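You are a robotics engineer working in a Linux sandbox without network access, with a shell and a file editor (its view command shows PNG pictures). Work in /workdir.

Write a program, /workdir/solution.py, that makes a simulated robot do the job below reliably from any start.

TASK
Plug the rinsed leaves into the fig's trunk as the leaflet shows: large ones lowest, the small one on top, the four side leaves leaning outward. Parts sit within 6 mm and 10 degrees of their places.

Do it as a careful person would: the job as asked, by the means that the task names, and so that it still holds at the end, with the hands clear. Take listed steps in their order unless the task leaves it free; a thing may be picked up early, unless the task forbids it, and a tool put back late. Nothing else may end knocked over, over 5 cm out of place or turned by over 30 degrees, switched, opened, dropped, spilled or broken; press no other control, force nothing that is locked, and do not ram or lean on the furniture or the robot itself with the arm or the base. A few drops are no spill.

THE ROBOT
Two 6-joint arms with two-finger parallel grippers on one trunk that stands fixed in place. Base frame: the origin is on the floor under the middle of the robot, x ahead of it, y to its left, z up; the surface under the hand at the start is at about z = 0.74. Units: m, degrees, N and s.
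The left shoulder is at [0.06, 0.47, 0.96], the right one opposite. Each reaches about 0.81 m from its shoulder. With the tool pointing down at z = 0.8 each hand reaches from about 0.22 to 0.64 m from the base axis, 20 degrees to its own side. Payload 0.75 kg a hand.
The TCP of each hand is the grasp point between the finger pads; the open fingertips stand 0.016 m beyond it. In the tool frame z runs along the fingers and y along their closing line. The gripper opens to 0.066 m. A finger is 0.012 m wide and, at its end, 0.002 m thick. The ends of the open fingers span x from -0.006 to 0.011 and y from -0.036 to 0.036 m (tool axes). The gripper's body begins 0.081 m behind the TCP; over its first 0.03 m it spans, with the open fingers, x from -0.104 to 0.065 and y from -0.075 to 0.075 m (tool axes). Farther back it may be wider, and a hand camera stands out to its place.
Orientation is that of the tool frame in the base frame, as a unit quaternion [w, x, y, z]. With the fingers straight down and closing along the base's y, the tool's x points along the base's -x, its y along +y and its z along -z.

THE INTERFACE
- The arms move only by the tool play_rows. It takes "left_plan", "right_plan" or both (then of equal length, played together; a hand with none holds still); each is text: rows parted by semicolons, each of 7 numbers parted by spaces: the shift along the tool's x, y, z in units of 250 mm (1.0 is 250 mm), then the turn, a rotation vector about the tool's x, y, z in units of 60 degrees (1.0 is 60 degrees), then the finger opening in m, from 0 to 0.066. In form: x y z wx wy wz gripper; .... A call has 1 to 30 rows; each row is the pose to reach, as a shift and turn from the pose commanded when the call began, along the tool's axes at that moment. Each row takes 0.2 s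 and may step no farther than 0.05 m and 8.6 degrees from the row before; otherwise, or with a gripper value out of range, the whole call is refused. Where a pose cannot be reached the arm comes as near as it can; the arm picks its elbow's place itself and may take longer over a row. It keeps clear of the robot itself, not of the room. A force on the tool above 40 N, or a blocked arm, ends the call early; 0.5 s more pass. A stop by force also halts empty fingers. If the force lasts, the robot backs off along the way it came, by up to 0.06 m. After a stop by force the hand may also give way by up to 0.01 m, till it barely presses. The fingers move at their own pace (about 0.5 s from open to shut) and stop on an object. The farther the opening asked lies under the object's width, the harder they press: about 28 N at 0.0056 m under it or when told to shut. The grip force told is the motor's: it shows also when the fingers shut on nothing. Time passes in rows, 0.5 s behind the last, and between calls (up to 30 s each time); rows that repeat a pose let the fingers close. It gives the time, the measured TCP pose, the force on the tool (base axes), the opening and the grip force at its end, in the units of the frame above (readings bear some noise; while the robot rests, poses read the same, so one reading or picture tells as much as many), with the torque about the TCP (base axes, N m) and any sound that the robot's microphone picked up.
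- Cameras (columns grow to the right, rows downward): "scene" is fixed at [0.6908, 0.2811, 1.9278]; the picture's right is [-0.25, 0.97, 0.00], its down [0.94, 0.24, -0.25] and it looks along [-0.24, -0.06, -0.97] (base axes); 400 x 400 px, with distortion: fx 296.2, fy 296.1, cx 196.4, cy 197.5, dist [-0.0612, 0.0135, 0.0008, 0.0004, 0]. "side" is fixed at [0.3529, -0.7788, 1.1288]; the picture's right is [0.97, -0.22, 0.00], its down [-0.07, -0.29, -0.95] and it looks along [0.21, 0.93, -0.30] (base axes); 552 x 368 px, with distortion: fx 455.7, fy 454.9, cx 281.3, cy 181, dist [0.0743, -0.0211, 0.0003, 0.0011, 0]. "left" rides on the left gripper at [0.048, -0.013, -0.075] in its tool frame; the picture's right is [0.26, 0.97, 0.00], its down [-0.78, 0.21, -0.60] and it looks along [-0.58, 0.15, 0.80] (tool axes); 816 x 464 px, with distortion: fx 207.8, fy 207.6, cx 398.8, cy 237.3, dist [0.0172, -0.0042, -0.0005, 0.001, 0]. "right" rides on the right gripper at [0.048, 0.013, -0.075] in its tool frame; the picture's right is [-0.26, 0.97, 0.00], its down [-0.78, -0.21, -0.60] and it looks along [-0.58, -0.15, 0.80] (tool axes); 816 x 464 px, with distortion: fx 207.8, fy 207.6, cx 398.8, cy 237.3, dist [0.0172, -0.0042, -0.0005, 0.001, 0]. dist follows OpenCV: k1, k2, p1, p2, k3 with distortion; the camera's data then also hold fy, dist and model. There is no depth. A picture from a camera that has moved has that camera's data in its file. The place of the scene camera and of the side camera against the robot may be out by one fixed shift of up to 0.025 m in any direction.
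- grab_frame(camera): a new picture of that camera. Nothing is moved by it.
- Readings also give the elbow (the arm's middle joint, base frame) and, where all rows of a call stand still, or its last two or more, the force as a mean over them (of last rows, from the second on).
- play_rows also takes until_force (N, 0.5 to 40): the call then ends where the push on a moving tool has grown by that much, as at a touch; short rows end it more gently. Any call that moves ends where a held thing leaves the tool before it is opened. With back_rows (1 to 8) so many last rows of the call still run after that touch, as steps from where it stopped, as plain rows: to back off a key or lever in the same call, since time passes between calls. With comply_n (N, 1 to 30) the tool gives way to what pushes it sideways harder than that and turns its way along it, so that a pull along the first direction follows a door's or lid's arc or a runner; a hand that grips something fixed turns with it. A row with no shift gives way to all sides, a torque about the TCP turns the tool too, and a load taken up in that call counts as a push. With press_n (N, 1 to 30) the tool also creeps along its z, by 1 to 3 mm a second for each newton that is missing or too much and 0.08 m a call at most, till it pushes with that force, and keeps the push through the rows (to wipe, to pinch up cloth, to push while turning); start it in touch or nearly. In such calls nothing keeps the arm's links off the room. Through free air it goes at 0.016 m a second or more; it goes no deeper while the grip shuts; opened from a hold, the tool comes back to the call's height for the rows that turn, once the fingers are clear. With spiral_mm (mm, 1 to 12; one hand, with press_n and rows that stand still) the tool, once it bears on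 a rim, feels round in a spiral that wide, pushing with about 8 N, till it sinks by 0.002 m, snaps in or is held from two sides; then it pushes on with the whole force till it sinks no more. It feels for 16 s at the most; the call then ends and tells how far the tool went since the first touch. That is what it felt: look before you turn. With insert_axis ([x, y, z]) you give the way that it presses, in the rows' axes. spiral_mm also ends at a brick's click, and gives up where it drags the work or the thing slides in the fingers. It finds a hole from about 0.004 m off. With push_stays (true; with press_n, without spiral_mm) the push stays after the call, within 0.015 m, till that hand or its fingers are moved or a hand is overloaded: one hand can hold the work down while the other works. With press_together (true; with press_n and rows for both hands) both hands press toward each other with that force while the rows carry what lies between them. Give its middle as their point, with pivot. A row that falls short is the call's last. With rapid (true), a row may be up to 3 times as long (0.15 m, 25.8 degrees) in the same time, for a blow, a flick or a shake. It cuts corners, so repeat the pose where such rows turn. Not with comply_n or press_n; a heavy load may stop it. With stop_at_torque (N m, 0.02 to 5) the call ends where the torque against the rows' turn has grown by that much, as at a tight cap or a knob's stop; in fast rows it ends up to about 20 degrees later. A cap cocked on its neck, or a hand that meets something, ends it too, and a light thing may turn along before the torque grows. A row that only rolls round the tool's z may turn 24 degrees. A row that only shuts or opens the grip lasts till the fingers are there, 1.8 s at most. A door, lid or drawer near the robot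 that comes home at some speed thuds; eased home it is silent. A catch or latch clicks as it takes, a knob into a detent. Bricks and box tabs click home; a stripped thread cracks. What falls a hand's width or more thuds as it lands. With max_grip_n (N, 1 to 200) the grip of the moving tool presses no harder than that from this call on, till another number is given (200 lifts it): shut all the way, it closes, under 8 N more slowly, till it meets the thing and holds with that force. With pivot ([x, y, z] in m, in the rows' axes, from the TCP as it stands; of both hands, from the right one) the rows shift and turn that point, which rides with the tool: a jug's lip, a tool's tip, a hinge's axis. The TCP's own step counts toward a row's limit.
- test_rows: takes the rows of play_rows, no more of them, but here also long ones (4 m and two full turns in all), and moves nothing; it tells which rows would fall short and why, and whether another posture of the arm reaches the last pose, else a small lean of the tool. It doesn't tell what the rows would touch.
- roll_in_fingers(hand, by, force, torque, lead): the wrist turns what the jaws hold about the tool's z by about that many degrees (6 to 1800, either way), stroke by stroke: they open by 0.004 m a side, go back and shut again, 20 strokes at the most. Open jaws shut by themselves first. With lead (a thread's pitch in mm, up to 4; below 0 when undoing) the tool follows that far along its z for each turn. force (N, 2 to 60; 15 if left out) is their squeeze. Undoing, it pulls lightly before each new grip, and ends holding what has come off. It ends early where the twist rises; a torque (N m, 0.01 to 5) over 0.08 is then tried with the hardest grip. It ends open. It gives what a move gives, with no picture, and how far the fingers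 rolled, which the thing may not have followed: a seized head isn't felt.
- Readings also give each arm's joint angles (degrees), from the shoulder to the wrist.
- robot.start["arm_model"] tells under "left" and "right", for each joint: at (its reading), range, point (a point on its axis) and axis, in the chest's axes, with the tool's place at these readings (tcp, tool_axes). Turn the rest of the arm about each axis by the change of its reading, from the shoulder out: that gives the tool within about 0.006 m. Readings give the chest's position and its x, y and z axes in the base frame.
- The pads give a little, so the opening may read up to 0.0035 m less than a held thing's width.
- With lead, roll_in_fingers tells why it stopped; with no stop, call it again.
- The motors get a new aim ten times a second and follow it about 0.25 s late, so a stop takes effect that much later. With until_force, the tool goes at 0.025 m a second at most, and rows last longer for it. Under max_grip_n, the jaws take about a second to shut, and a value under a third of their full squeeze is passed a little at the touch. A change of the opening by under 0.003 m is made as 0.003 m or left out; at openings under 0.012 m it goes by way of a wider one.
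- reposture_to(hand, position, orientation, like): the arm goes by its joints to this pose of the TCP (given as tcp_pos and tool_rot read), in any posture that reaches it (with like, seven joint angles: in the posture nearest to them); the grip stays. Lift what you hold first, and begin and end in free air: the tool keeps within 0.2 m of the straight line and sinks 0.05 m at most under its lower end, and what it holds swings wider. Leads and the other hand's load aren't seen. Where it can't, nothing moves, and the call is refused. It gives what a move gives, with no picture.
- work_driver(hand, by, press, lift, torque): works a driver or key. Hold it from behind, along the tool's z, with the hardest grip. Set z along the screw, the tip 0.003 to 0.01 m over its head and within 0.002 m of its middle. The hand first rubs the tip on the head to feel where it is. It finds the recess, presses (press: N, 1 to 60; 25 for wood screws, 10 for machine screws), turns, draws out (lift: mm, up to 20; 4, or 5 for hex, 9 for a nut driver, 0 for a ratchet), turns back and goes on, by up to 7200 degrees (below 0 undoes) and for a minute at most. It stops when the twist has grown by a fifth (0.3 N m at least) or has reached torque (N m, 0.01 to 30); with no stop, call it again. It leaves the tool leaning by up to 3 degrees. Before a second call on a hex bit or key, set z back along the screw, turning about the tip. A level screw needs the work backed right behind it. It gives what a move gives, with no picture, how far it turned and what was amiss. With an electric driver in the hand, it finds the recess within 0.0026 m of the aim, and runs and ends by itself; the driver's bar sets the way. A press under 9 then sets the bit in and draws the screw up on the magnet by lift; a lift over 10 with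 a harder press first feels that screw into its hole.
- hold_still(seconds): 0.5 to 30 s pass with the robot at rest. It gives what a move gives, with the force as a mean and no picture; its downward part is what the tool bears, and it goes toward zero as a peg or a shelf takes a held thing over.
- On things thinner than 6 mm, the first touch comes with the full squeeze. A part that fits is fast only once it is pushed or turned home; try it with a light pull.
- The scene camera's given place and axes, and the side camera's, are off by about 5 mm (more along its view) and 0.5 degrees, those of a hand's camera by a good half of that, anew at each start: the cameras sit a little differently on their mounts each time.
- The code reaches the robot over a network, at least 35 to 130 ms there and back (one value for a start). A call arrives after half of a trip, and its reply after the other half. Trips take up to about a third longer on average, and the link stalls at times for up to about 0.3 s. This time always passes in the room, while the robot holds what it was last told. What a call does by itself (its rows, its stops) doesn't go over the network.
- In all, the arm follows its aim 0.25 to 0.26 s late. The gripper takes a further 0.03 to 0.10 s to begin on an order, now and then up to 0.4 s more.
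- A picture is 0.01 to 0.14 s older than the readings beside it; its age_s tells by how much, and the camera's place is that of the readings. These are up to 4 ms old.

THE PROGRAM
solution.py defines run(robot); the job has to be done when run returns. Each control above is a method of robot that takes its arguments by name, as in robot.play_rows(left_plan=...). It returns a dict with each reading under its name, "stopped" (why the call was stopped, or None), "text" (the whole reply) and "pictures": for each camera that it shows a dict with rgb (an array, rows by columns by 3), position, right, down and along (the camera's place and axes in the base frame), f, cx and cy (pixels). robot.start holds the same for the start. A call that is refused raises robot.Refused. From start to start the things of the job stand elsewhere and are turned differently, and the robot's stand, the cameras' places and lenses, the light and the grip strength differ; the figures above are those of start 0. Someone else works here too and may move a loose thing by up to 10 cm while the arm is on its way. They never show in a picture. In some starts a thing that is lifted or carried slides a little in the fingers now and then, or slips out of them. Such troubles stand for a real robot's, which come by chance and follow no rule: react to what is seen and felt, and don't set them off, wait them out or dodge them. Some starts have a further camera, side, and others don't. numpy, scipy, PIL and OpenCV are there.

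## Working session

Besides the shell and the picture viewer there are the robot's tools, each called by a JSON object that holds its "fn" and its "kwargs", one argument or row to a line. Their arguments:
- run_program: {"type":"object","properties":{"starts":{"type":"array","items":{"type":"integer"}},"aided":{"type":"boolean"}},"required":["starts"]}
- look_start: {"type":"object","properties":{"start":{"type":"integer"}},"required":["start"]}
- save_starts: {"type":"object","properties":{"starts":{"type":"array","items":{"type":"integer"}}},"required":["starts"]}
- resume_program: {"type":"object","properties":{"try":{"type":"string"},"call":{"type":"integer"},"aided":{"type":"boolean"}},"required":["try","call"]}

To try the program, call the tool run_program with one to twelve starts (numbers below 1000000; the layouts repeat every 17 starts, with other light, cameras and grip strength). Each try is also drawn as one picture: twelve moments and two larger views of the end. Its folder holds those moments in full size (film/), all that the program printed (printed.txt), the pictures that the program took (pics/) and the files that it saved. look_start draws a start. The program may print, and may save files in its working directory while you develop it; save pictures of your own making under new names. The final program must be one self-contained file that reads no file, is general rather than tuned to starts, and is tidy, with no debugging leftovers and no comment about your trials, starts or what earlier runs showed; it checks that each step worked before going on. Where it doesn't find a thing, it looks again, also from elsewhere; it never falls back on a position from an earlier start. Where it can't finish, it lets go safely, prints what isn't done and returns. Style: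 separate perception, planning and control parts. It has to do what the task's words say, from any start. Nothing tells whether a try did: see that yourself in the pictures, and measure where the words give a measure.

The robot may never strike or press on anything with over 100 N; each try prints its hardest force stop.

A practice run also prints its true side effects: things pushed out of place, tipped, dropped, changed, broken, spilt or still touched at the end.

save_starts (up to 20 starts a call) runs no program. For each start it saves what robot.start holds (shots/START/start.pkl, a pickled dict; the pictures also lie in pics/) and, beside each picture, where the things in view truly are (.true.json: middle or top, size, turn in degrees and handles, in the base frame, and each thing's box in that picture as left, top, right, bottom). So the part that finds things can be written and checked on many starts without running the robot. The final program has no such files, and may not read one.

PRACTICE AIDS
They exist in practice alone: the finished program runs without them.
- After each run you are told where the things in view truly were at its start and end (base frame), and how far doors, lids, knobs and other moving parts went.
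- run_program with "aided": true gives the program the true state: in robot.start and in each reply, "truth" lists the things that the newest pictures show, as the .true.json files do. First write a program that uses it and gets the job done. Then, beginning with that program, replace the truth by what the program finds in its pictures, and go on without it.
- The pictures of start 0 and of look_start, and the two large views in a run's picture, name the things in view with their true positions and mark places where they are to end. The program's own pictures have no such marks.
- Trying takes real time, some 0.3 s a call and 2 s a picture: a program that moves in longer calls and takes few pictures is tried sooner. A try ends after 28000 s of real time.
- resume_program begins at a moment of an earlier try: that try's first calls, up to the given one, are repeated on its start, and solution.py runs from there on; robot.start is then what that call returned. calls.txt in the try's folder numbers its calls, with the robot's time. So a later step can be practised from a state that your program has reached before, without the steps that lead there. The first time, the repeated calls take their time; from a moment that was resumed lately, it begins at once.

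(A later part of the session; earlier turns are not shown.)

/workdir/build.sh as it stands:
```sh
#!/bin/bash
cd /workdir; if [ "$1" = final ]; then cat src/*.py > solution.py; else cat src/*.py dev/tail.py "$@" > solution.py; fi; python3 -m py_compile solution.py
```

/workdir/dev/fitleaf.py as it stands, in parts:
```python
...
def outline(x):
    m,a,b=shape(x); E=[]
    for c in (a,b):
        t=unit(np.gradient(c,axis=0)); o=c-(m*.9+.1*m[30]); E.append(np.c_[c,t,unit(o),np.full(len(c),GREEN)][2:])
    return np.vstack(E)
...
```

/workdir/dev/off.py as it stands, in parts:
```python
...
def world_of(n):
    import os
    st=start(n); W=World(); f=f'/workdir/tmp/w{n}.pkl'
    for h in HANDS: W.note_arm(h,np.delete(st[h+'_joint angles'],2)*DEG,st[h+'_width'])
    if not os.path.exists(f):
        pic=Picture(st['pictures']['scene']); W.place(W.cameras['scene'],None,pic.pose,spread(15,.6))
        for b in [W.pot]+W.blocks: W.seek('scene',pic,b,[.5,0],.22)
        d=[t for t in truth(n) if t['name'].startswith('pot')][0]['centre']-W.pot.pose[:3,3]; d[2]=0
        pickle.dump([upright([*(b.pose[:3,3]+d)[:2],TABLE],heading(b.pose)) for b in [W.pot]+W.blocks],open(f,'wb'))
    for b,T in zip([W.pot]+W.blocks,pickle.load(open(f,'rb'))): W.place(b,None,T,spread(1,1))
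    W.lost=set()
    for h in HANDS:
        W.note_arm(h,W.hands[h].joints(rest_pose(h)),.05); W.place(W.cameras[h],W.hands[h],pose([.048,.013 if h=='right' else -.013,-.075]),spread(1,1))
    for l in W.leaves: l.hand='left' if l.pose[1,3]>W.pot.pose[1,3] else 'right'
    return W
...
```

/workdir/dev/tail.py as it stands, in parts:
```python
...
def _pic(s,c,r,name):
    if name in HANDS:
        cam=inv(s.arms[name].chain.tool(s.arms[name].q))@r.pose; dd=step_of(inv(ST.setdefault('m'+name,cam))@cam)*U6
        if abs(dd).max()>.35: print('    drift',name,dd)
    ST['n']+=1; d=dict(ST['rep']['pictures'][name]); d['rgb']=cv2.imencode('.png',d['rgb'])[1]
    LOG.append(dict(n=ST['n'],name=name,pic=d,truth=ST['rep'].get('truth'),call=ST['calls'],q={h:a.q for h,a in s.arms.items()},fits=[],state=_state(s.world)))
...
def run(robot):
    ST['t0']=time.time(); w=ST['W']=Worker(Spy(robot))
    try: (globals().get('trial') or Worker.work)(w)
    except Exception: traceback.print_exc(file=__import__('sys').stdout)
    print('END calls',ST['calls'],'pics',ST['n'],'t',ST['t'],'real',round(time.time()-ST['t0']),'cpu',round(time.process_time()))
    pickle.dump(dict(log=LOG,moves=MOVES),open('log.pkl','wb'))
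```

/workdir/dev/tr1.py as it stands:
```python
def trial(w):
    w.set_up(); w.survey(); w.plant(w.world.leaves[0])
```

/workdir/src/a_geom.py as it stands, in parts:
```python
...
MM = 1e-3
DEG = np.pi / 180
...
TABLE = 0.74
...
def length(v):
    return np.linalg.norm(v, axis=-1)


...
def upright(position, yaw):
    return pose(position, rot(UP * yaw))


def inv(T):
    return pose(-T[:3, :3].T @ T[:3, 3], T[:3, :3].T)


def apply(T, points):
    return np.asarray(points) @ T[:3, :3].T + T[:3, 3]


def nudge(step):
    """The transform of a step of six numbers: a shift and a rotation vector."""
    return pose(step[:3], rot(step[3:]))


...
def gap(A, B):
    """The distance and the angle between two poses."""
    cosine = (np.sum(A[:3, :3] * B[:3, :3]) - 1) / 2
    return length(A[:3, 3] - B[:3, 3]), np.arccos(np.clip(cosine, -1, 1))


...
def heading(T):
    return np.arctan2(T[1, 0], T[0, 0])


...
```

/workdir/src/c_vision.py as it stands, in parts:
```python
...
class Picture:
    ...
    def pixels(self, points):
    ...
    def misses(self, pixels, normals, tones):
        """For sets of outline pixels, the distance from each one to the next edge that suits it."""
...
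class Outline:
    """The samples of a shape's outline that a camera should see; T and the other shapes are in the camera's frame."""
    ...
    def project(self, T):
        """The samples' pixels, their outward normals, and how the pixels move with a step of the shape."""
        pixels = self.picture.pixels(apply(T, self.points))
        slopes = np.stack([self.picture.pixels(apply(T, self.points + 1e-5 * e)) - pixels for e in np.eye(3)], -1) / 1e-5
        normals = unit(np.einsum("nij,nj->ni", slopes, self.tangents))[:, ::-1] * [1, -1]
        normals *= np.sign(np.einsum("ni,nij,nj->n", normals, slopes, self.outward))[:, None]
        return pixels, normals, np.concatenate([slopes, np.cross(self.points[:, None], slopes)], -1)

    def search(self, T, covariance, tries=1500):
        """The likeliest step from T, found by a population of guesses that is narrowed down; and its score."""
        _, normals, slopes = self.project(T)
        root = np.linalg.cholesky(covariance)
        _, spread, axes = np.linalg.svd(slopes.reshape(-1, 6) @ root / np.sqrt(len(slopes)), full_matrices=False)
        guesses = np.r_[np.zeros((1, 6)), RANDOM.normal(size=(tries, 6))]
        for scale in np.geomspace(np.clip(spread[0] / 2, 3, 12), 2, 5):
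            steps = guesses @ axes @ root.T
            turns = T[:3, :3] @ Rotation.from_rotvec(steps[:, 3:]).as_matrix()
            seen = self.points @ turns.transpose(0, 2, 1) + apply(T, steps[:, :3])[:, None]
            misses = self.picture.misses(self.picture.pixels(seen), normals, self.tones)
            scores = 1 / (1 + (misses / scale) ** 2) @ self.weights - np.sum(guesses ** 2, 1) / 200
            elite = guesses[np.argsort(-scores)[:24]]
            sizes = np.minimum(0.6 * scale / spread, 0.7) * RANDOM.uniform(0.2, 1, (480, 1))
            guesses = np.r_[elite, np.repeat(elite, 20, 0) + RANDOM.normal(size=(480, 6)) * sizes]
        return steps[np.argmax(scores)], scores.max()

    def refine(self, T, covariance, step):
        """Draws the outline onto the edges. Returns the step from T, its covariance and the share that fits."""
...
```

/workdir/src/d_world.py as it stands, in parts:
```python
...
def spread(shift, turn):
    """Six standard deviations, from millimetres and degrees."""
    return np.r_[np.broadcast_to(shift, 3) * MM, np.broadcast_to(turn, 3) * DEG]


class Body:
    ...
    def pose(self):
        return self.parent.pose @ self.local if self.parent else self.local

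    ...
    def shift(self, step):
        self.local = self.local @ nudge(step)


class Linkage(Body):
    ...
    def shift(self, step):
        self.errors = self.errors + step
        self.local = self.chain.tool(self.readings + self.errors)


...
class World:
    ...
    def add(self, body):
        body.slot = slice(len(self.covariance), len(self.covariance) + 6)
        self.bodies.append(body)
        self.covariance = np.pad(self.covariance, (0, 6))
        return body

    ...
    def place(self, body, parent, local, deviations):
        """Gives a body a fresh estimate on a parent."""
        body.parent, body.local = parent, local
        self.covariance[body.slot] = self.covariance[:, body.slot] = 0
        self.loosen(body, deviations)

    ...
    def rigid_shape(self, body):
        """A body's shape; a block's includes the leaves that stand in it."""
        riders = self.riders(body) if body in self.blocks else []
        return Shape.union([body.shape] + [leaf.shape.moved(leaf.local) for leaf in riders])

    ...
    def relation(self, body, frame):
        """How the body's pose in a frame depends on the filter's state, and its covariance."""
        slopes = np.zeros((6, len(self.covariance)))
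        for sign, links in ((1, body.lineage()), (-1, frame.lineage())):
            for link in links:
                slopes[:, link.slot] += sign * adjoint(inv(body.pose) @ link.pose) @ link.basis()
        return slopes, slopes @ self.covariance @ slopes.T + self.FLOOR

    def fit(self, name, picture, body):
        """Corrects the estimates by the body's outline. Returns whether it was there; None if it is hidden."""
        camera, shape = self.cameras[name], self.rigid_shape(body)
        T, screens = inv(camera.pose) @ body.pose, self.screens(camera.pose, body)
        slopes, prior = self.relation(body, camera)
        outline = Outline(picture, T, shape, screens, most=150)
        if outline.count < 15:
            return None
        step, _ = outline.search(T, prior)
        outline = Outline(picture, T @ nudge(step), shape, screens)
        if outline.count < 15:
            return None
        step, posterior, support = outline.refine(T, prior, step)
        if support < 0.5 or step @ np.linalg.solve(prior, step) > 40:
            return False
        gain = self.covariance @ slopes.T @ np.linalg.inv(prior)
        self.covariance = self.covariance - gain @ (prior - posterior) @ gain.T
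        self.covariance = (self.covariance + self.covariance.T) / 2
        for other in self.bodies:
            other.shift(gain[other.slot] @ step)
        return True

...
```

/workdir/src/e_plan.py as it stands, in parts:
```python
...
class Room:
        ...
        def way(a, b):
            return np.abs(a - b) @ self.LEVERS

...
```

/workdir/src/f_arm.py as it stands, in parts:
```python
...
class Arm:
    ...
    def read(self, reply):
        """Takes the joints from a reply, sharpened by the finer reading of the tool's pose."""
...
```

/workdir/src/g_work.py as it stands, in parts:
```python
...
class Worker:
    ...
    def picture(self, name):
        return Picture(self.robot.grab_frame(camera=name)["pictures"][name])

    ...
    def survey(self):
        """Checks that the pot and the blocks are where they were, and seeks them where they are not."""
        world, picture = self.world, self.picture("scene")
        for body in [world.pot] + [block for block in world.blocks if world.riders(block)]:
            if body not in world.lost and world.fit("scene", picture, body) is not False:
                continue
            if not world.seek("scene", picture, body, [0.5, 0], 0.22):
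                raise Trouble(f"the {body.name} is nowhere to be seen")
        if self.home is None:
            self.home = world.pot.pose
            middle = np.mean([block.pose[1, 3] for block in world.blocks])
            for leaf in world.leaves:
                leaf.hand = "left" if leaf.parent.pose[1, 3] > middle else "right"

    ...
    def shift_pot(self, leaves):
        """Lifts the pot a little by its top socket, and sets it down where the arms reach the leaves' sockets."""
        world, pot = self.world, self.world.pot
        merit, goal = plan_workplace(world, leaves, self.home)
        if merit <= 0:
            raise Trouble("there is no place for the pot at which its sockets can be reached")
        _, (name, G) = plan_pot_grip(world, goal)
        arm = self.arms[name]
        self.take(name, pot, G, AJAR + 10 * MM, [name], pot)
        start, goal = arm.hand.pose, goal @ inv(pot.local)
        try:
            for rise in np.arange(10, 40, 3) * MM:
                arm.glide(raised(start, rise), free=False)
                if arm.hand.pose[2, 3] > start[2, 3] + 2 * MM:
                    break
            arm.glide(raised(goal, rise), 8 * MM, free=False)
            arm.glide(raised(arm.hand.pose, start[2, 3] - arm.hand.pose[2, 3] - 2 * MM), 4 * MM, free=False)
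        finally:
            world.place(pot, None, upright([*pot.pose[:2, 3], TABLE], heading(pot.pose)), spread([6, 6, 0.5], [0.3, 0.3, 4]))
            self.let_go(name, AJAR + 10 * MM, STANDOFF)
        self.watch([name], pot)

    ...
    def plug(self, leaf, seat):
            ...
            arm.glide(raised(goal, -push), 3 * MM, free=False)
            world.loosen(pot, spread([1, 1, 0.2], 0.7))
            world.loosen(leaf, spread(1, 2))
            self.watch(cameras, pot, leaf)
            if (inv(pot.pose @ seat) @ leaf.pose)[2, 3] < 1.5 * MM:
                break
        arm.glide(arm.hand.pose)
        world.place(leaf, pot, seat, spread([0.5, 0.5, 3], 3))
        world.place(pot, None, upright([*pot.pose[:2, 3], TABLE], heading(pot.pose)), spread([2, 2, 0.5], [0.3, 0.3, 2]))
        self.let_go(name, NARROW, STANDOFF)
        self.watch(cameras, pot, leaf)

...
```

View /workdir/start0/pics/000_scene.png

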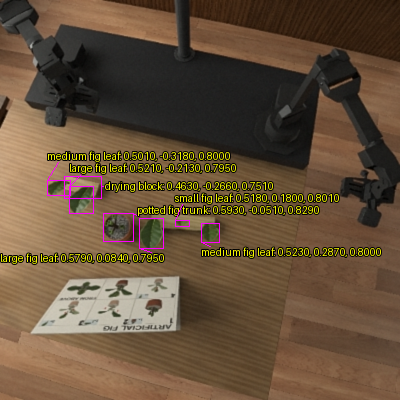

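View /workdir/start0/pics/000_side.png

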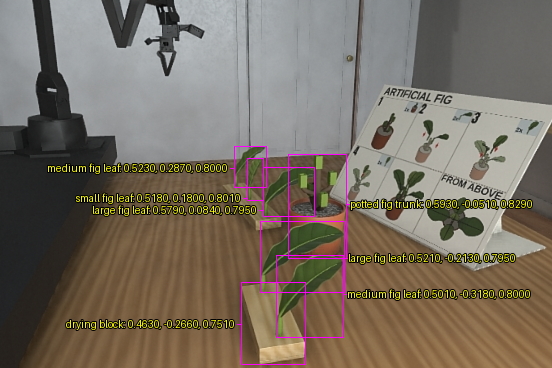

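```bash
cd /workdir; python3 - <<'E'
import re
p='src/c_vision.py'; s=open(p).read()
s=s.replace('''    def search(self, T, covariance, tries=1500):
        """The likeliest step from T, found by a population of guesses that is narrowed down; and its score."""
''','''    def scores(self, seen, normals, scale):
        """How well sets of the samples, in the camera's frame, lie on edges; scale is the tolerance in pixels."""
        return 1 / (1 + (self.picture.misses(self.picture.pixels(seen), normals, self.tones) / scale) ** 2) @ self.weights

    def search(self, T, covariance):
        """The likeliest step from T, found by a population of guesses that is narrowed down."""
''')
s=s.replace("RANDOM.normal(size=(tries, 6))]","RANDOM.normal(size=(1500, 6))]")
s=s.replace('''            misses = self.picture.misses(self.picture.pixels(seen), normals, self.tones)
            scores = 1 / (1 + (misses / scale) ** 2) @ self.weights - np.sum(guesses ** 2, 1) / 200
''','''            scores = self.scores(seen, normals, scale) - np.sum(guesses ** 2, 1) / 200
''')
s=s.replace("return steps[np.argmax(scores)], scores.max()","return steps[np.argmax(scores)]")
open(p,'w').write(s)
p='src/d_world.py'; s=open(p).read()
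i=s.index('    def fit(self')
s=s[:i]+'''    def match(self, name, picture, body):
        """The step that lays the body's outline on the picture, its covariance and support; None if it is hidden."""
        camera, shape = self.cameras[name], self.rigid_shape(body)
        T, screens = inv(camera.pose) @ body.pose, self.screens(camera.pose, body)
        prior, step = self.relation(body, camera)[1], np.zeros(6)
        if (outline := Outline(picture, T, shape, screens, most=150)).count < 15:
            return None
        step = outline.search(T, prior)
        if (outline := Outline(picture, T @ nudge(step), shape, screens)).count < 15:
            return None
        return outline.refine(T, prior, step)

    def fit(self, name, picture, body):
        """Corrects the estimates by the body's outline. Returns whether it was there; None if it is hidden."""
        if not (match := self.match(name, picture, body)):
            return None
        step, posterior, support = match
        slopes, prior = self.relation(body, self.cameras[name])
        if support < 0.5 or step @ np.linalg.solve(prior, step) > 40:
            return False
        gain = self.covariance @ slopes.T @ np.linalg.inv(prior)
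        self.covariance = self.covariance - gain @ (prior - posterior) @ gain.T
        self.covariance = (self.covariance + self.covariance.T) / 2
        for other in self.bodies:
            other.shift(gain[other.slot] @ step)
        return True

    def stand(self, body, T, shift, turn):
        """Gives a body a fresh estimate upright on the table; the deviations are in millimetres and degrees."""
        self.place(body, None, upright([*T[:2, 3], TABLE], heading(T)), spread([shift, shift, 0.5], [0.3, 0.3, turn]))

    def seek(self, name, picture, body, centre, reach):
        """Searches the table about a centre for a body that may be turned any way. Returns whether it was found."""
        view, shape, last = inv(self.cameras[name].pose), self.rigid_shape(body), body.pose
        grid = np.mgrid[-1:1:60j, -1:1:120j, 0:1].reshape(3, -1).T * [*reach, 0]
        guesses, checked = [], []
        for yaw in np.arange(0, 360, 10) * DEG:
            T = upright([*centre[:2], TABLE], yaw)
            if (outline := Outline(picture, view @ T, shape, most=60)).count >= 15:
                seen = apply(view @ T, outline.points) + (grid @ view[:3, :3].T)[:, None]
                scores = outline.scores(seen, outline.project(view @ T)[1], 2.5) - 0.1 * length(grid)
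                guesses += [(scores[k], pose(grid[k]) @ T) for k in np.argsort(-scores)[:12]]
        for _, T in sorted(guesses, key=lambda guess: -guess[0]):
            if len(checked) < 8 and all(gap(T, other)[0] > 25 * MM or gap(T, other)[1] > 25 * DEG for _, other in checked):
                self.stand(body, T, 12, 8)
                checked.append(((self.match(name, picture, body) or [0])[-1], T))
        self.stand(body, max(checked, key=lambda pair: pair[0], default=(0, last))[1], 25, 10)
        if checked and self.fit(name, picture, body):
            self.lost.discard(body)
            return True
        self.stand(body, last, 50, 20)
        self.lost.add(body)
        return False
'''
s=s.replace("        prior, step = self.relation(body, camera)[1], np.zeros(6)\n","        prior = self.relation(body, camera)[1]\n")
open(p,'w').write(s)
p='src/g_work.py'; s=open(p).read()
s=s.replace("[0.5, 0], 0.22)","[0.5, 0], [0.25, 0.48])")
s=s.replace("world.place(pot, None, upright([*pot.pose[:2, 3], TABLE], heading(pot.pose)), spread([6, 6, 0.5], [0.3, 0.3, 4]))","world.stand(pot, pot.pose, 6, 4)")
s=s.replace("world.place(pot, None, upright([*pot.pose[:2, 3], TABLE], heading(pot.pose)), spread([2, 2, 0.5], [0.3, 0.3, 2]))","world.stand(pot, pot.pose, 2, 2)")
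open(p,'w').write(s)
E
sed -i 's/\[.5,0\],.22/[.5,0],[.25,.48]/' tmp/t2.py dev/off.py; python3 tmp/t2.py; sed -i 's/^def trial.*/def trial(w):/' dev/tr1.py; ./build.sh dev/tr1.py
```

```text
0 True ((76), (0.58)) [ 1.43 -3.31] 2 | True ((202), (0.81)) None None | True ((137), (0.81)) [4.2  4.56] 0 3.9
1 True ((138), (0.67)) [ 2.78 -6.36] 0 | True ((277), (0.85)) [ 7.04 -0.9 ] 0 | True ((176), (0.89)) [10.77 -2.01] 0 4.2
2 True ((106), (0.68)) [-3.6  -6.66] 0 | True ((207), (0.93)) [-9.76 -1.81] 1 | True ((136), (0.91)) [-5.    1.79] 0 3.9
3 True ((123), (0.8)) [-8.68 -2.48] 0 | True ((246), (0.86)) [-1.52 -1.11] 0 | True ((178), (0.85)) [-1.82  0.69] 0 3.9
4 True ((132), (0.7)) [15.39  7.51] 0 | True ((238), (0.89)) [7.15 9.76] 0 | True ((194), (0.87)) [9.7  2.56] 1 4.0
5 True ((129), (0.69)) [  7.56 -10.53] 2 | True ((258), (0.9)) [-0.62 -5.14] 0 | True ((140), (0.91)) [-1.69 -7.52] 0 4.0
6 True ((145), (0.67)) [12.82  2.5 ] 1 | True ((318), (0.93)) [14.68  4.96] 0 | True ((138), (0.78)) [17.31  3.41] 1 4.1
7 True ((118), (0.74)) [-2.14  6.91] 2 | True ((240), (0.95)) None None | True ((198), (0.75)) [-9.91 12.63] 0 4.1
8 True ((112), (0.68)) [-12.2  -10.49] 1 | True ((151), (0.86)) [-7.02 -6.79] 1 | True ((197), (0.85)) [-6.69 -8.32] 0 3.9
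9 True ((82), (0.69)) [ 0.54 10.65] -3 | True ((205), (0.85)) None None | True ((128), (0.89)) None None 3.4
10 True ((120), (0.65)) [ 0.28 11.47] 2 | True ((236), (0.91)) [ 0.   12.19] 0 | True ((168), (0.85)) [-2.16 11.99] 0 4.0
11 True ((122), (0.68)) [20.98 16.65] 0 | True ((214), (0.77)) [17.64 13.24] 0 | True ((171), (0.91)) [17.71 12.89] 0 4.0
12 True ((123), (0.71)) [2.7  7.61] -1 | True ((266), (0.89)) None None | True ((197), (0.84)) [4.32 9.35] 0 4.0
13 True ((102), (0.73)) [13.47 -3.13] 0 | True ((247), (0.88)) None None | True ((179), (0.83)) None None 3.9
14 True ((123), (0.77)) [-2.06  1.81] 1 | True ((280), (0.91)) None None | True ((190), (0.9)) [-5.81 -2.07] 0 3.8
15 True ((117), (0.65)) [-7.36 -4.34] -1 | True ((221), (0.92)) [-8.34  0.48] -1 | True ((193), (0.86)) [-10.51  -0.79] 0 4.1
16 True ((104), (0.74)) [11.37 -2.29] -1 | True ((277), (0.7)) [12.14 -3.44] 0 | True ((166), (0.92)) None None 3.7
```

{"fn": "run_program", "kwargs": {
  "starts": [2],
  "aided": true
}}

```text
start 2: the program ran to its end; ended at 219 s after 146 calls; force stops 0; side effects: none; picture: runs/020_start2/film.png
truly, at the start (base frame, m): potted fig trunk middle [0.595, -0.037, 0.829], turned -77.0 degrees; medium fig leaf middle [0.443, 0.304, 0.8], turned 9.0 degrees; small fig leaf middle [0.437, 0.197, 0.801], turned 9.0 degrees; large fig leaf middle [0.498, 0.1, 0.795], turned 9.0 degrees; large fig leaf middle [0.482, -0.195, 0.795], turned 19.0 degrees; medium fig leaf middle [0.496, -0.301, 0.8], turned 19.0 degrees; drying block middle [0.423, 0.195, 0.751], turned -81.0 degrees; drying block middle [0.444, -0.264, 0.751], turned -71.0 degrees
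truly, at the end (base frame, m): potted fig trunk middle [0.495, -0.044, 0.829], turned -49.0 degrees; medium fig leaf middle [0.443, 0.307, 0.8], turned 9.0 degrees; small fig leaf middle [0.437, 0.198, 0.801], turned 9.0 degrees; large fig leaf middle [0.439, 0.022, 0.891], turned 131.0 degrees; large fig leaf middle [0.482, -0.195, 0.795], turned 19.0 degrees; medium fig leaf middle [0.496, -0.301, 0.8], turned 19.0 degrees; drying block middle [0.423, 0.196, 0.751], turned -81.0 degrees; drying block middle [0.444, -0.264, 0.751], turned -71.0 degrees; leaflet middle [0.831, 0.084, 0.873], turned -97.0 degrees
   0.   0. ] sd[0.2 0.2 0.3 0.2 0.2 0.1]
    drift right [-1.06  0.05  1.34 -0.17 -0.04 -0.04]
   #53 r sees pot: True n368 s0.96 m2 [ 0.2 -0.4  0.   0.1 -0.1 -0. ] sd[0.3 0.2 0.1 0.1 0.1 0.1]
   #53 r sees large leaf : False n60 s0.36 m1 [ 0.5  0.4 -0.2  0.4 -0.6 -0.2] sd[0.4 0.4 0.5 0.8 0.8 1. ]
   #53 r sees large leaf : True n54 s0.61 m2 [-2.3  0.5 -5.2  0.8  0.8 -3.8] sd[2.5 2.7 1.2 2.1 2.4 3.6]
   #53 r sees left hand: False n75 s0.19 m0 [ 0.1  0.  -0.1 -0.  -0.  -0. ] sd[0.2 0.3 0.2 0.2 0.2 0.2]
    in seat [-4.2  0.   9.4 -1.3  1.7 -5.2] tip [-4.8 -0.4 -8.6] pot tilt 0.1
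    glide l [ 0.3 -0.2  4.6  0.7] F [ 2. -2.  4.]
    drift left [-0.77 -0.    0.11 -0.03 -0.   -0.03]
   #54 l sees pot: True n257 s0.68 m0 [-0.2 -0.2  0.1 -0.1  0.1 -0.3] sd[0.4 0.5 0.1 0.2 0.2 0.2]
   #54 l sees large leaf : True n27 s0.83 m1 [ 1.1 -0.7  0.2 -0.5 -0.9  2.3] sd[0.9 0.9 0.9 2.3 2.  2. ]
   #54 l sees right hand: True n59 s0.64 m1 [-0.1 -0.3  0.4 -0.1 -0.   0. ] sd[0.2 0.3 0.4 0.2 0.2 0.2]
    drift right [-1.18 -0.    1.39 -0.16 -0.04 -0.05]
   #55 r sees pot: True n357 s0.95 m1 [ 0.  -0.1  0.   0.1 -0.1 -0. ] sd[0.3 0.2 0.1 0.1 0.1 0.1]
   #55 r sees large leaf : True n64 s0.69 m4 [-0.4  0.1  1.3  3.5 -2.7  1.7] sd[0.7 0.7 0.4 1.2 0.9 1. ]
   #55 r sees left hand: True n80 s0.80 m4 [-0.4  0.1  0.5  0.1  0.1  0.1] sd[0.2 0.3 0.2 0.2 0.2 0.2]
    in seat [-2.2 -0.7 -4.7  3.1 -2.4 -1.2] tip [ -1.4   0.3 -22.6] pot tilt 0.1
    glide l [-0.1 -0.1  0.   0. ] F [ 1. -2. -0.]
 [c141 t212 r202 cpu25] let_go left
    grip l 0.016 -> 0.0162
    glide l [ 0.   2.5 -6.6  0.6] F [ 2. -8. -5.]
    glide l [-1.3  0.7 -1.5  0.4] F [ 2. -6. -5.]
    drift left [-0.37 -0.25  0.14 -0.02 -0.01 -0.03]
   #56 l sees pot: True n254 s0.69 m5 [-0.9 -0.4  1.2 -0.9 -0.1  0.1] sd[0.6 0.8 0.2 0.3 0.2 0.3]
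   #56 l sees large leaf : True n72 s0.73 m1 [ 0.1 -0.1 -1.1  1.2  1.7 -0.9] sd[0.7 0.6 0.7 1.6 1.8 1.3]
   #56 l sees right hand: True n61 s0.70 m1 [ 0.1 -0.4  0.5 -0.1 -0.1  0. ] sd[0.4 0.7 0.5 0.2 0.3 0.3]
    drift right [-1.11 -0.22  1.67 -0.13 -0.06 -0.04]
   #57 r sees pot: True n364 s0.95 m4 [ 0.3  0.1 -0.2  0.5  0.1 -0. ] sd[0.4 0.2 0.2 0.1 0.2 0.2]
   #57 r sees large leaf : True n116 s0.67 m2 [ 0.   0.3  0.1 -0.   1.9  0.5] sd[0.3 0.4 0.4 0.8 0.5 0.8]
   #57 r sees left hand: True n107 s0.69 m16 [-1.2  0.9  1.2  0.3  0.3  0.1] sd[0.2 0.3 0.2 0.2 0.2 0.2]
    in seat [ 0.1  0.2 -1.3  1.2  3.5 -0.7] tip [ -1.    0.6 -19.2] pot tilt 0.2
END calls 146 pics 57 t 218.4 real 207 cpu 26
```

```bash
cd /workdir; grep -v drift runs/020_start2/printed.txt | sed 's/ sd\[.*//; s/  */ /g' | cut -c1-130 | head -190
```

```text
[c0 t0 r1 cpu2] set_up 
 grip l 0.016 -> 0.0155
 #1 l sees left hand: True n161 s0.74 m1 [-0.5 -2.8 -0.9 0.2 -0.2 -0.1]
 grip l 0.05 -> 0.0497
 #2 l sees left hand: True n165 s0.62 m5 [-0.7 -0.1 1.3 0.1 0.1 -0.1]
 grip r 0.016 -> 0.0158
 #3 r sees right hand: True n165 s0.98 m1 [ 0.9 -0.6 0.9 -0.1 -0.2 0. ]
 grip r 0.05 -> 0.05
 #4 r sees right hand: True n164 s0.92 m3 [-0.4 -0.2 1. -0. 0.1 -0. ]
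[c10 t16 r13 cpu2] survey 
 #5 s sees pot: True n109 s0.68 m0 [ 2.6 -1.7 0.1 -0.2 0. -3.2]
 #5 s sees long block: True n225 s0.95 m1 [ 1.5 -0.5 6.7 -0.2 0.2 -0.3]
 #5 s sees short block: True n156 s0.92 m3 [-17. 21. 0.4 -0.1 0.4 -10.7]
[c11 t16 r18 cpu7] plant large leaf of the long block
[c11 t16 r19 cpu8] shift_pot 
 [c11 t16 r21 cpu10] take right pot pot
 [c11 t16 r21 cpu10] travel right
 #6 r sees pot: True n342 s0.87 m6 [ 3.4 -5.3 2.1 -0. 0.5 -5. ]
 glide r [ 0.6 -1.9 0.5 0.2] F [-4. -6. 2.]
 settle [ 0.6 -1.9 0.5 0.2] x1 [ 0.2 -1.2 0.2 0.2]
 #7 r sees pot: True n355 s0.90 m1 [-0.4 2.2 0.6 0. 0.1 -0.2]
 glide r [ 1.3 -0.2 0.8 0.3] F [-5. -5. 2.]
 #8 r sees pot: True n348 s0.93 m0 [-0.1 0.5 -0.1 0. -0. 0.1]
 glide r [ 0.3 0.4 -1. 0.3] F [-6. -6. 2.]
 #9 r sees pot: True n337 s0.94 m1 [ 0.1 0.6 -0. -0. 0. -0. ]
 settle [ 0.2 1. -1. 0.3] x4 [ 0.4 0.2 -0.3 0.3]
 #10 r sees pot: True n330 s0.94 m0 [-0.2 0.1 0.3 -0. 0. -0.1]
 grip r 0 -> 0.0119
 glide r [-0.6 -0. -9.8 0.9] F [ 6. 6. -6.]
 glide r [ -1.9 -1.5 -12.9 1.2] F [ 9. 9. -6.]
 glide r [ -1.8 -1.5 -15.5 1.7] F [-2. -2. -8.]
 glide r [ -1.9 -1.5 -18.3 1.8] F [ 1. 2. -9.]
 glide r [ -2. -0.6 -20.3 1.9] F [ 3. 4. -10.]
 glide r [ -2.3 -0.9 -23.8 2.1] F [ 4. 4. -13.]
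 glide r [ -3.1 -1.5 -26.9 2.5] F [ 4. 4. -14.]
 glide r [ -2.9 -2.8 -30.2 2.8] F [ 3. 3. -14.]
 glide r [ -2.8 -3. -32.5 3. ] F [ 4. 4. -14.]
 glide r [ -2.2 -3. -33.4 3.1] F [ 4. 4. -15.]
 glide r [ -1.8 -4.3 -38. 4. ] F [ 14. 13. -18.]
 glide r [-0.9 0.1 0.9 0.2] F [-7. -6. 6.]
 [c38 t69 r60 cpu11] let_go right
 grip r 0.036000000000000004 -> 0.036
 glide r [-1. -0.3 -2.6 0.3] F [ 5. 4. -4.]
 glide r [-0.4 -1.4 -0.2 0.5] F [ 5. 5. -2.]
 #11 r sees pot: True n348 s0.91 m3 [-10.5 -1.6 -2. -0. -0.3 0.3]
[c42 t76 r65 cpu11] draw large leaf of the long block
 [c42 t76 r65 cpu11] take left large leaf of the long block long block
 [c42 t76 r65 cpu11] travel left
 #12 l sees long block: True n464 s0.89 m6 [ 9.1 -28. -0.5 -3.2 -1.8 -2.3]
 glide l [ 1.4 1.3 -2.9 0.5] F [-2. 5. 4.]
 settle [ 1.4 1.3 -2.9 0.5] x1 [ 0.9 0.1 -1.6 0.4]
 #13 l sees long block: True n482 s0.87 m3 [-0.1 -0.8 -2. -0. 0.3 -0.1]
 glide l [ 0. -0.7 0.5 0.5] F [-2. 4. 2.]
 #14 l sees long block: True n489 s0.81 m0 [-0.1 -0. 0.1 0.1 0. 0. ]
 glide l [-0.2 1.3 -0.2 0.2] F [-3. 5. 4.]
 #15 l sees long block: True n463 s0.76 m0 [ 0.2 0.1 0.1 -0. 0. -0.1]
 grip l 0 -> 0.0068
 glide l [-0.7 1.7 -2.2 0.4] F [ 4. -6. -5.]
 #16 l sees large leaf : True n105 s0.82 m1 [-0. 0.6 0.2 -0.3 -0.1 3.2]
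 held az -3 pitch 25 roll 0 pad [-0.2 -0.9 14. ]
 #17 l sees long block: True n431 s0.66 m3 [-0.8 1.3 -0.5 0.1 0.1 0.1]
[c56 t96 r82 cpu13] hand_over large leaf of the long block left
 [c56 t96 r83 cpu13] travel left
 [c57 t103 r87 cpu14] take right large leaf of the long block large leaf of the long block
 [c57 t103 r87 cpu14] travel right
 #18 l sees large leaf : True n110 s0.54 m0 [ 0. 0.1 -0. 0. 0. 0.1]
 #18 l sees right hand: None
 #19 r sees large leaf : True n135 s0.94 m3 [-4.7 -1.4 3.1 -2.6 -1. -3.3]
 #19 r sees left hand: True n188 s0.52 m1 [ 0.4 0.4 1.1 0.2 -0. 0. ]
 held az -2 pitch 25 roll 0 pad [ 0.3 -0.9 13.9]
 glide r [-0.8 1.9 -1.5 0.3] F [-4. -4. 2.]
 settle [-0.8 1.9 -1.5 0.3] x2 [ 0.7 -0.7 -0.3 0.4]
 #20 l sees large leaf : True n111 s0.56 m0 [-0. 0. 0. 0.1 0. 0.1]
 #20 l sees right hand: True n91 s0.99 m5 [ 0.3 1.4 2.7 0.2 0.3 -0.2]
 #21 r sees large leaf : True n123 s0.94 m0 [ 0. -0.2 -0. 0. -0.1 0.1]
 #21 r sees left hand: False n142 s0.34 m1 [-0.2 0.2 0.2 0.3 0.2 0.1]
 held az -2 pitch 25 roll 0 pad [ 0.2 -0.9 13.9]
 glide r [-0. -0.3 -1.5 0.2] F [-4. -3. 1.]
 #22 l sees large leaf : True n107 s0.57 m0 [-0. 0. -0. -0. 0. -0.]
 #22 l sees right hand: True n120 s0.95 m1 [ 0. 0.3 0.2 0.1 0.1 -0.4]
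 #23 r sees large leaf : True n134 s0.97 m0 [-0.4 0. -0. -0. -0.1 -0.1]
 #23 r sees left hand: False n128 s0.20 m1 [-0.2 0.1 0.3 0.1 0.2 -0. ]
 held az -2 pitch 25 roll 0 pad [ 0.2 -0.9 13.9]
 glide r [-0.3 -0.8 0.2 0.3] F [-3. -3. 3.]
 #24 l sees large leaf : True n105 s0.53 m0 [-0. -0.1 0. -0. 0. -0.1]
 #24 l sees right hand: True n180 s0.81 m1 [ 0.3 0.5 -0. 0.1 -0. -0.1]
 #25 r sees large leaf : True n132 s0.94 m0 [-0. 0. 0. -0. 0. -0.]
 #25 r sees left hand: False n110 s0.21 m0 [-0. 0.1 0.2 0.1 0. 0. ]
 held az -2 pitch 25 roll 0 pad [ 0.2 -0.9 13.9]
 grip r 0 -> 0.0043
 [c72 t118 r106 cpu16] let_go left
 grip l 0.02 -> 0.0198
 glide l [2.1 0.4 2. 0.4] F [ 2. -7. -3.]
 glide l [0.7 1. 1.1 0.4] F [ 2. -6. -3.]
 #26 l sees large leaf : True n166 s0.77 m4 [ 0.7 -2.4 -0.1 1.1 4.7 -1. ]
 #26 l sees right hand: True n287 s0.84 m1 [ 0.6 -0.7 0.1 0.3 -0.2 0. ]
 #27 r sees large leaf : True n112 s0.69 m4 [-1.3 0. 0.1 -0. -0.5 2.6]
 #27 r sees left hand: False n41 s0.07 m0 [ 0. -0.1 0. -0.1 -0. -0. ]
 held az 169 pitch -86 roll -1 pad [ 2.1 -0.3 -12.8]
[c77 t124 r112 cpu16] hand_over large leaf of the long block right
 [c77 t124 r112 cpu16] travel right
 [c77 t124 r112 cpu16] rest left
 [c79 t136 r119 cpu16] take left large leaf of the long block large leaf of the long block
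 [c79 t136 r119 cpu16] travel left
 #28 l sees large leaf : True n102 s0.82 m1 [-1.9 1. 2.7 -1.7 -0.3 -0.7]
 #28 l sees right hand: True n74 s0.96 m12 [1. 2.3 0.9 2.6 0.3 0.7]
 #29 r sees large leaf : True n114 s0.74 m1 [-0. 0. 0.1 -0.1 -0.3 0.1]
 #29 r sees left hand: False n31 s0.42 m4 [-1.3 -2.3 1.5 -1.8 0.7 -0.2]
 held az -174 pitch -87 roll 0 pad [ 1.8 0.2 -12.5]
 glide l [-0.2 -0.7 -1. 0.6] F [-2. 4. 1.]
 #30 l sees large leaf : True n88 s0.83 m1 [ 0.6 -0.6 -0.2 -0.2 -0.2 0. ]
 #30 l sees right hand: True n70 s0.96 m1 [-0.3 0.1 0.5 0.3 0.2 0.2]
 #31 r sees large leaf : True n110 s0.76 m0 [-0. -0. 0.1 -0. -0.1 0.1]
 #31 r sees left hand: True n111 s0.69 m18 [-0.7 -0.1 3.3 -1.2 -0.3 -0.3]
 held az -172 pitch -87 roll 0 pad [ 1.6 0.3 -12.3]
 glide l [-1.1 -0.8 0.1 0.3] F [-2. 5. 1.]
 #32 l sees large leaf : True n83 s0.79 m1 [ 0.2 -0.3 -0.4 -0.1 -0.2 0. ]
 #32 l sees right hand: True n67 s0.87 m1 [-0.2 0.1 0.4 0.1 0.2 -0. ]
 #33 r sees large leaf : True n113 s0.74 m0 [-0. 0. 0. -0.1 -0.1 -0. ]
 #33 r sees left hand: True n157 s0.61 m1 [ 0.1 0.2 0.3 0. -0.2 -0. ]
 held az -170 pitch -87 roll 1 pad [ 1.5 0.3 -12.2]
 glide l [-0.1 0.1 -0.9 0.1] F [-3. 5. 1.]
 #34 l sees large leaf : True n77 s0.70 m0 [ 0. 0.1 -0.4 -0. -0.1 -0. ]
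 #34 l sees right hand: True n62 s0.85 m1 [-0.2 0. 0.3 0.1 0.2 -0. ]
 #35 r sees large leaf : True n105 s0.77 m0 [-0. 0. 0. -0. -0. 0.]
 #35 r sees left hand: True n156 s0.67 m2 [ 0.1 0.1 0.2 -0.2 0.2 -0.1]
 held az -169 pitch -87 roll 1 pad [ 1.4 0.3 -12.1]
 settle [ 0. 0.3 -1.3 0.2] x2 [-0. -0.4 -1. 0.3]
 #36 l sees large leaf : True n77 s0.69 m0 [ 0. -0. 0.1 -0. -0. 0. ]
 #36 l sees right hand: True n62 s0.90 m0 [-0.1 0. 0. 0. 0.1 -0. ]
 #37 r sees large leaf : True n103 s0.79 m0 [-0. 0. 0. -0. -0.1 -0. ]
 #37 r sees left hand: True n158 s0.65 m1 [ 0. 0.2 0. -0.1 0.2 -0.1]
 held az -169 pitch -87 roll 1 pad [ 1.4 0.4 -12.1]
 grip l 0 -> 0.0072
 [c96 t154 r142 cpu19] let_go right
 grip r 0.02 -> 0.0202
 glide r [-0.4 1.9 0.2 0.5] F [ 2. 5. -4.]
 glide r [-0.2 0.7 0.8 0.2] F [ 3. 4. -5.]
 #38 l sees large leaf : True n90 s0.82 m1 [ 0.2 -1.4 0.9 0.4 -1.2 -0.3]
 #38 l sees right hand: None
 #39 r sees large leaf : True n106 s0.93 m1 [ 0.6 -0.2 -0.2 1. -1.2 0.5]
 #39 r sees left hand: False n142 s0.39 m0 [-0. 0.1 0.4 -0. 0.1 0. ]
 held az -150 pitch -2 roll -0 pad [ 0.1 0.6 14.4]
[c101 t161 r148 cpu19] plug large leaf of the long block
 [c101 t161 r148 cpu19] travel left
 [c101 t161 r148 cpu19] rest right
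 #40 l sees pot: True n336 s0.78 m2 [-3.3 4.1 -0.2 0.2 -0. -0.9]
 #40 l sees large leaf : True n101 s0.71 m0 [-0.2 -0.2 0.1 0.1 0.1 -0. ]
 in seat [63.5 40.3 29.4 -0.4 -0.3 0.7] tip [63.6 40.1 11.4] pot tilt 0.1
 glide l [-0.3 0.5 1.4 0.5] F [-2. 6. 3.]
 #41 l sees pot: True n351 s0.83 m0 [-0. 0.4 -0. 0.1 0.1 -0. ]
 #41 l sees large leaf : True n84 s0.71 m0 [-0.1 -0.1 0. 0.1 0. 0. ]
 in seat [22.3 12.1 30.6 -0.4 -0.2 0.1] tip [22.3 12. 12.6] pot tilt 0.1
 glide l [ 1.5 -0.6 2.2 0.1] F [-4. 6. 3.]
 [c107 t174 r159 cpu20] travel right
 #42 l sees pot: True n285 s0.79 m0 [ 0.4 -0.2 0.1 0. 0.1 -0. ]
 #42 l sees large leaf : True n77 s0.53 m0 [-0. -0. 0. 0. 0. -0.]
 #42 l sees right hand: True n116 s0.64 m0 [-0.7 0.9 -0.4 -0.3 0.2 -0.1]
 #43 r sees pot: True n369 s0.95 m6 [-1.3 -0.9 0.2 -0.3 0.2 -0.7]
 #43 r sees large leaf : True n78 s0.77 m1 [-0.3 -0.3 0.1 -0.1 0.1 -0. ]
 #43 r sees left hand: True n72 s0.51 m1 [-0.2 0.1 0.2 0. 0. 0. ]
 in seat [-2. -1.3 28.3 -0. 0.3 -0. ] tip [-2.1 -1.3 10.3] pot tilt 0.1
 settle [ 2.2 -0.6 6.8 0.3] x4 [ 1.5 0.2 -0.8 1.5]
 #44 l sees pot: True n302 s0.75 m1 [ 0.2 0.4 -0.1 -0. -0.1 0. ]
 #44 l sees large leaf : False n68 s0.48 m0 [0. 0. 0. 0. 0. 0.]
 #44 l sees large leaf : False n59 s0.40 m1 [ 1.9 -2.3 0.3 -2.6 -5.4 -4. ]
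 #44 l sees right hand: True n101 s0.63 m3 [-0.5 -0.4 0.4 -0.1 0.1 0. ]
 #45 r sees pot: True n366 s0.95 m11 [ 0.5 -0.3 -0.3 0.1 0.1 -0.1]
 #45 r sees large leaf : True n70 s0.83 m0 [ 1.1 -0.4 -1.6 2.1 0.6 -0.4]
 #45 r sees left hand: True n73 s0.74 m2 [-0.1 0.1 0.5 0.1 -0. 0. ]
 in seat [ 0.7 -1.2 19.1 3.2 -0.2 -0.6] tip [ 0.7 -0.2 1.2] pot tilt 0.0
 settle [ 1.3 2. -2. 3.2] x8 [-0.3 0.3 0.9 1.3]
 #46 l sees pot: True n307 s0.76 m1 [-0.3 0.3 0.1 0. 0.1 0. ]
 #46 l sees large leaf : True n75 s0.56 m0 [-0.5 0.8 0.2 -0.9 -0.5 0.4]
 #46 l sees right hand: True n97 s0.71 m4 [-0.5 -0.3 0.4 -0.1 0.1 0.1]
 #47 r sees pot: True n367 s0.95 m13 [ 0.4 -0.3 -0.2 0.1 0.2 -0. ]
 #47 r sees large leaf : True n73 s0.84 m0 [ 0.1 0.1 -0.2 -0. 0. -0.1]
 #47 r sees left hand: True n69 s0.86 m2 [-0.2 0.1 0.4 0.1 0. -0. ]
 in seat [ 0.2 1.3 22.4 -0.7 -1.2 -0.8] tip [0.6 1.1 4.4] pot tilt 0.0
 settle [-1. -1.1 1. 1.6] x3 [-0.2 -0.8 -2. 1.3]
 #48 l sees pot: True n296 s0.76 m1 [ 0.1 0.1 0.1 -0. 0.1 -0.1]
 #48 l sees large leaf : True n65 s0.60 m0 [-0. 0. 0. -0. 0. -0.]
 #48 l sees right hand: True n92 s0.66 m2 [-0.2 -0.2 0.3 -0.1 0. 0.1]
 #49 r sees pot: True n368 s0.96 m9 [ 0.3 -0.2 -0.1 0.1 0.1 -0. ]
 #49 r sees large leaf : True n68 s0.83 m0 [-0. -0. -0. 0. -0. 0.]
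 #49 r sees left hand: True n69 s0.87 m1 [-0.2 0.1 0.2 0. 0. -0. ]
 in seat [-0.2 0.2 19.5 -0.9 -0.9 -0.4] tip [ 0.1 -0.1 1.5] pot tilt 0.0
 glide l [-0.5 -0.5 4.4 0.5] F [-5. 7. 6.]
 #50 l sees pot: True n290 s0.76 m0 [ 0.3 0.3 0.3 0. 0. -0. ]
 #50 l sees large leaf : True n59 s0.60 m0 [-0. 0. 0. -0.2 0.1 -0.1]
```

View /workdir/runs/020_start2/film.png

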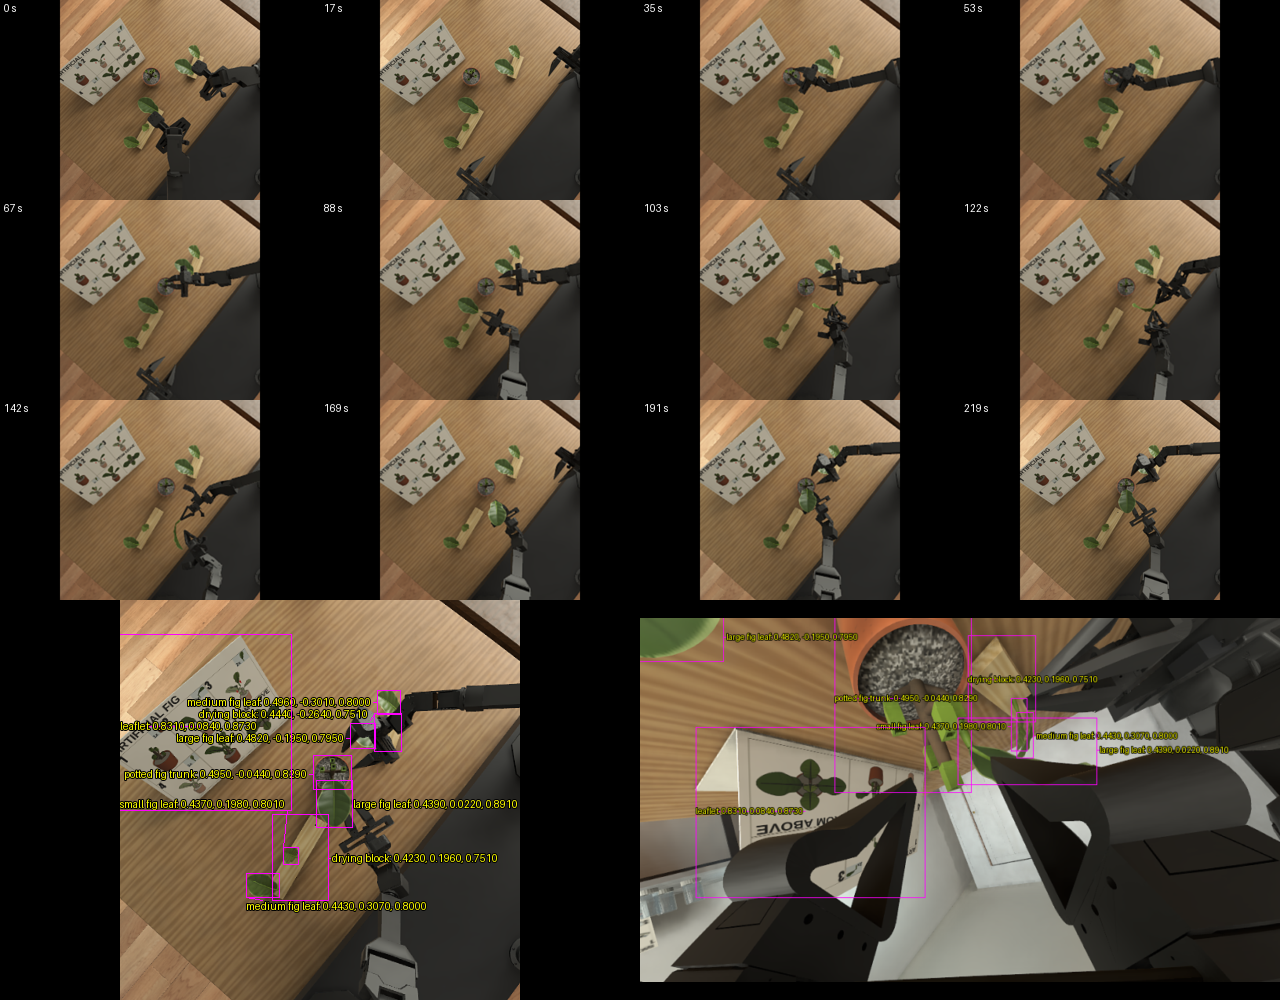

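```bash
cd /workdir; sed -i "s/if abs(dd).max()>.35: print('    drift',name,dd)/pass/" dev/tail.py; python3 - <<'E'
p='/workdir/dev/tail.py'; s=open(p).read()
s=s.replace("""    pickle.dump(dict(log=LOG""","""    print('\\n'.join(['.'*200]*12))
    pickle.dump(dict(log=LOG""")
open(p,'w').write(s)
E
sed -i "/print('\\\\n'.join(\['.'\*200\]\*12))/d" dev/tail.py; tail -5 dev/tail.py; ./build.sh
```

```text
    ST['t0']=time.time(); w=ST['W']=Worker(Spy(robot))
    try: (globals().get('trial') or Worker.work)(w)
    except Exception: traceback.print_exc(file=__import__('sys').stdout)
    print('END calls',ST['calls'],'pics',ST['n'],'t',ST['t'],'real',round(time.time()-ST['t0']),'cpu',round(time.process_time()))
    pickle.dump(dict(log=LOG,moves=MOVES),open('log.pkl','wb'))
```

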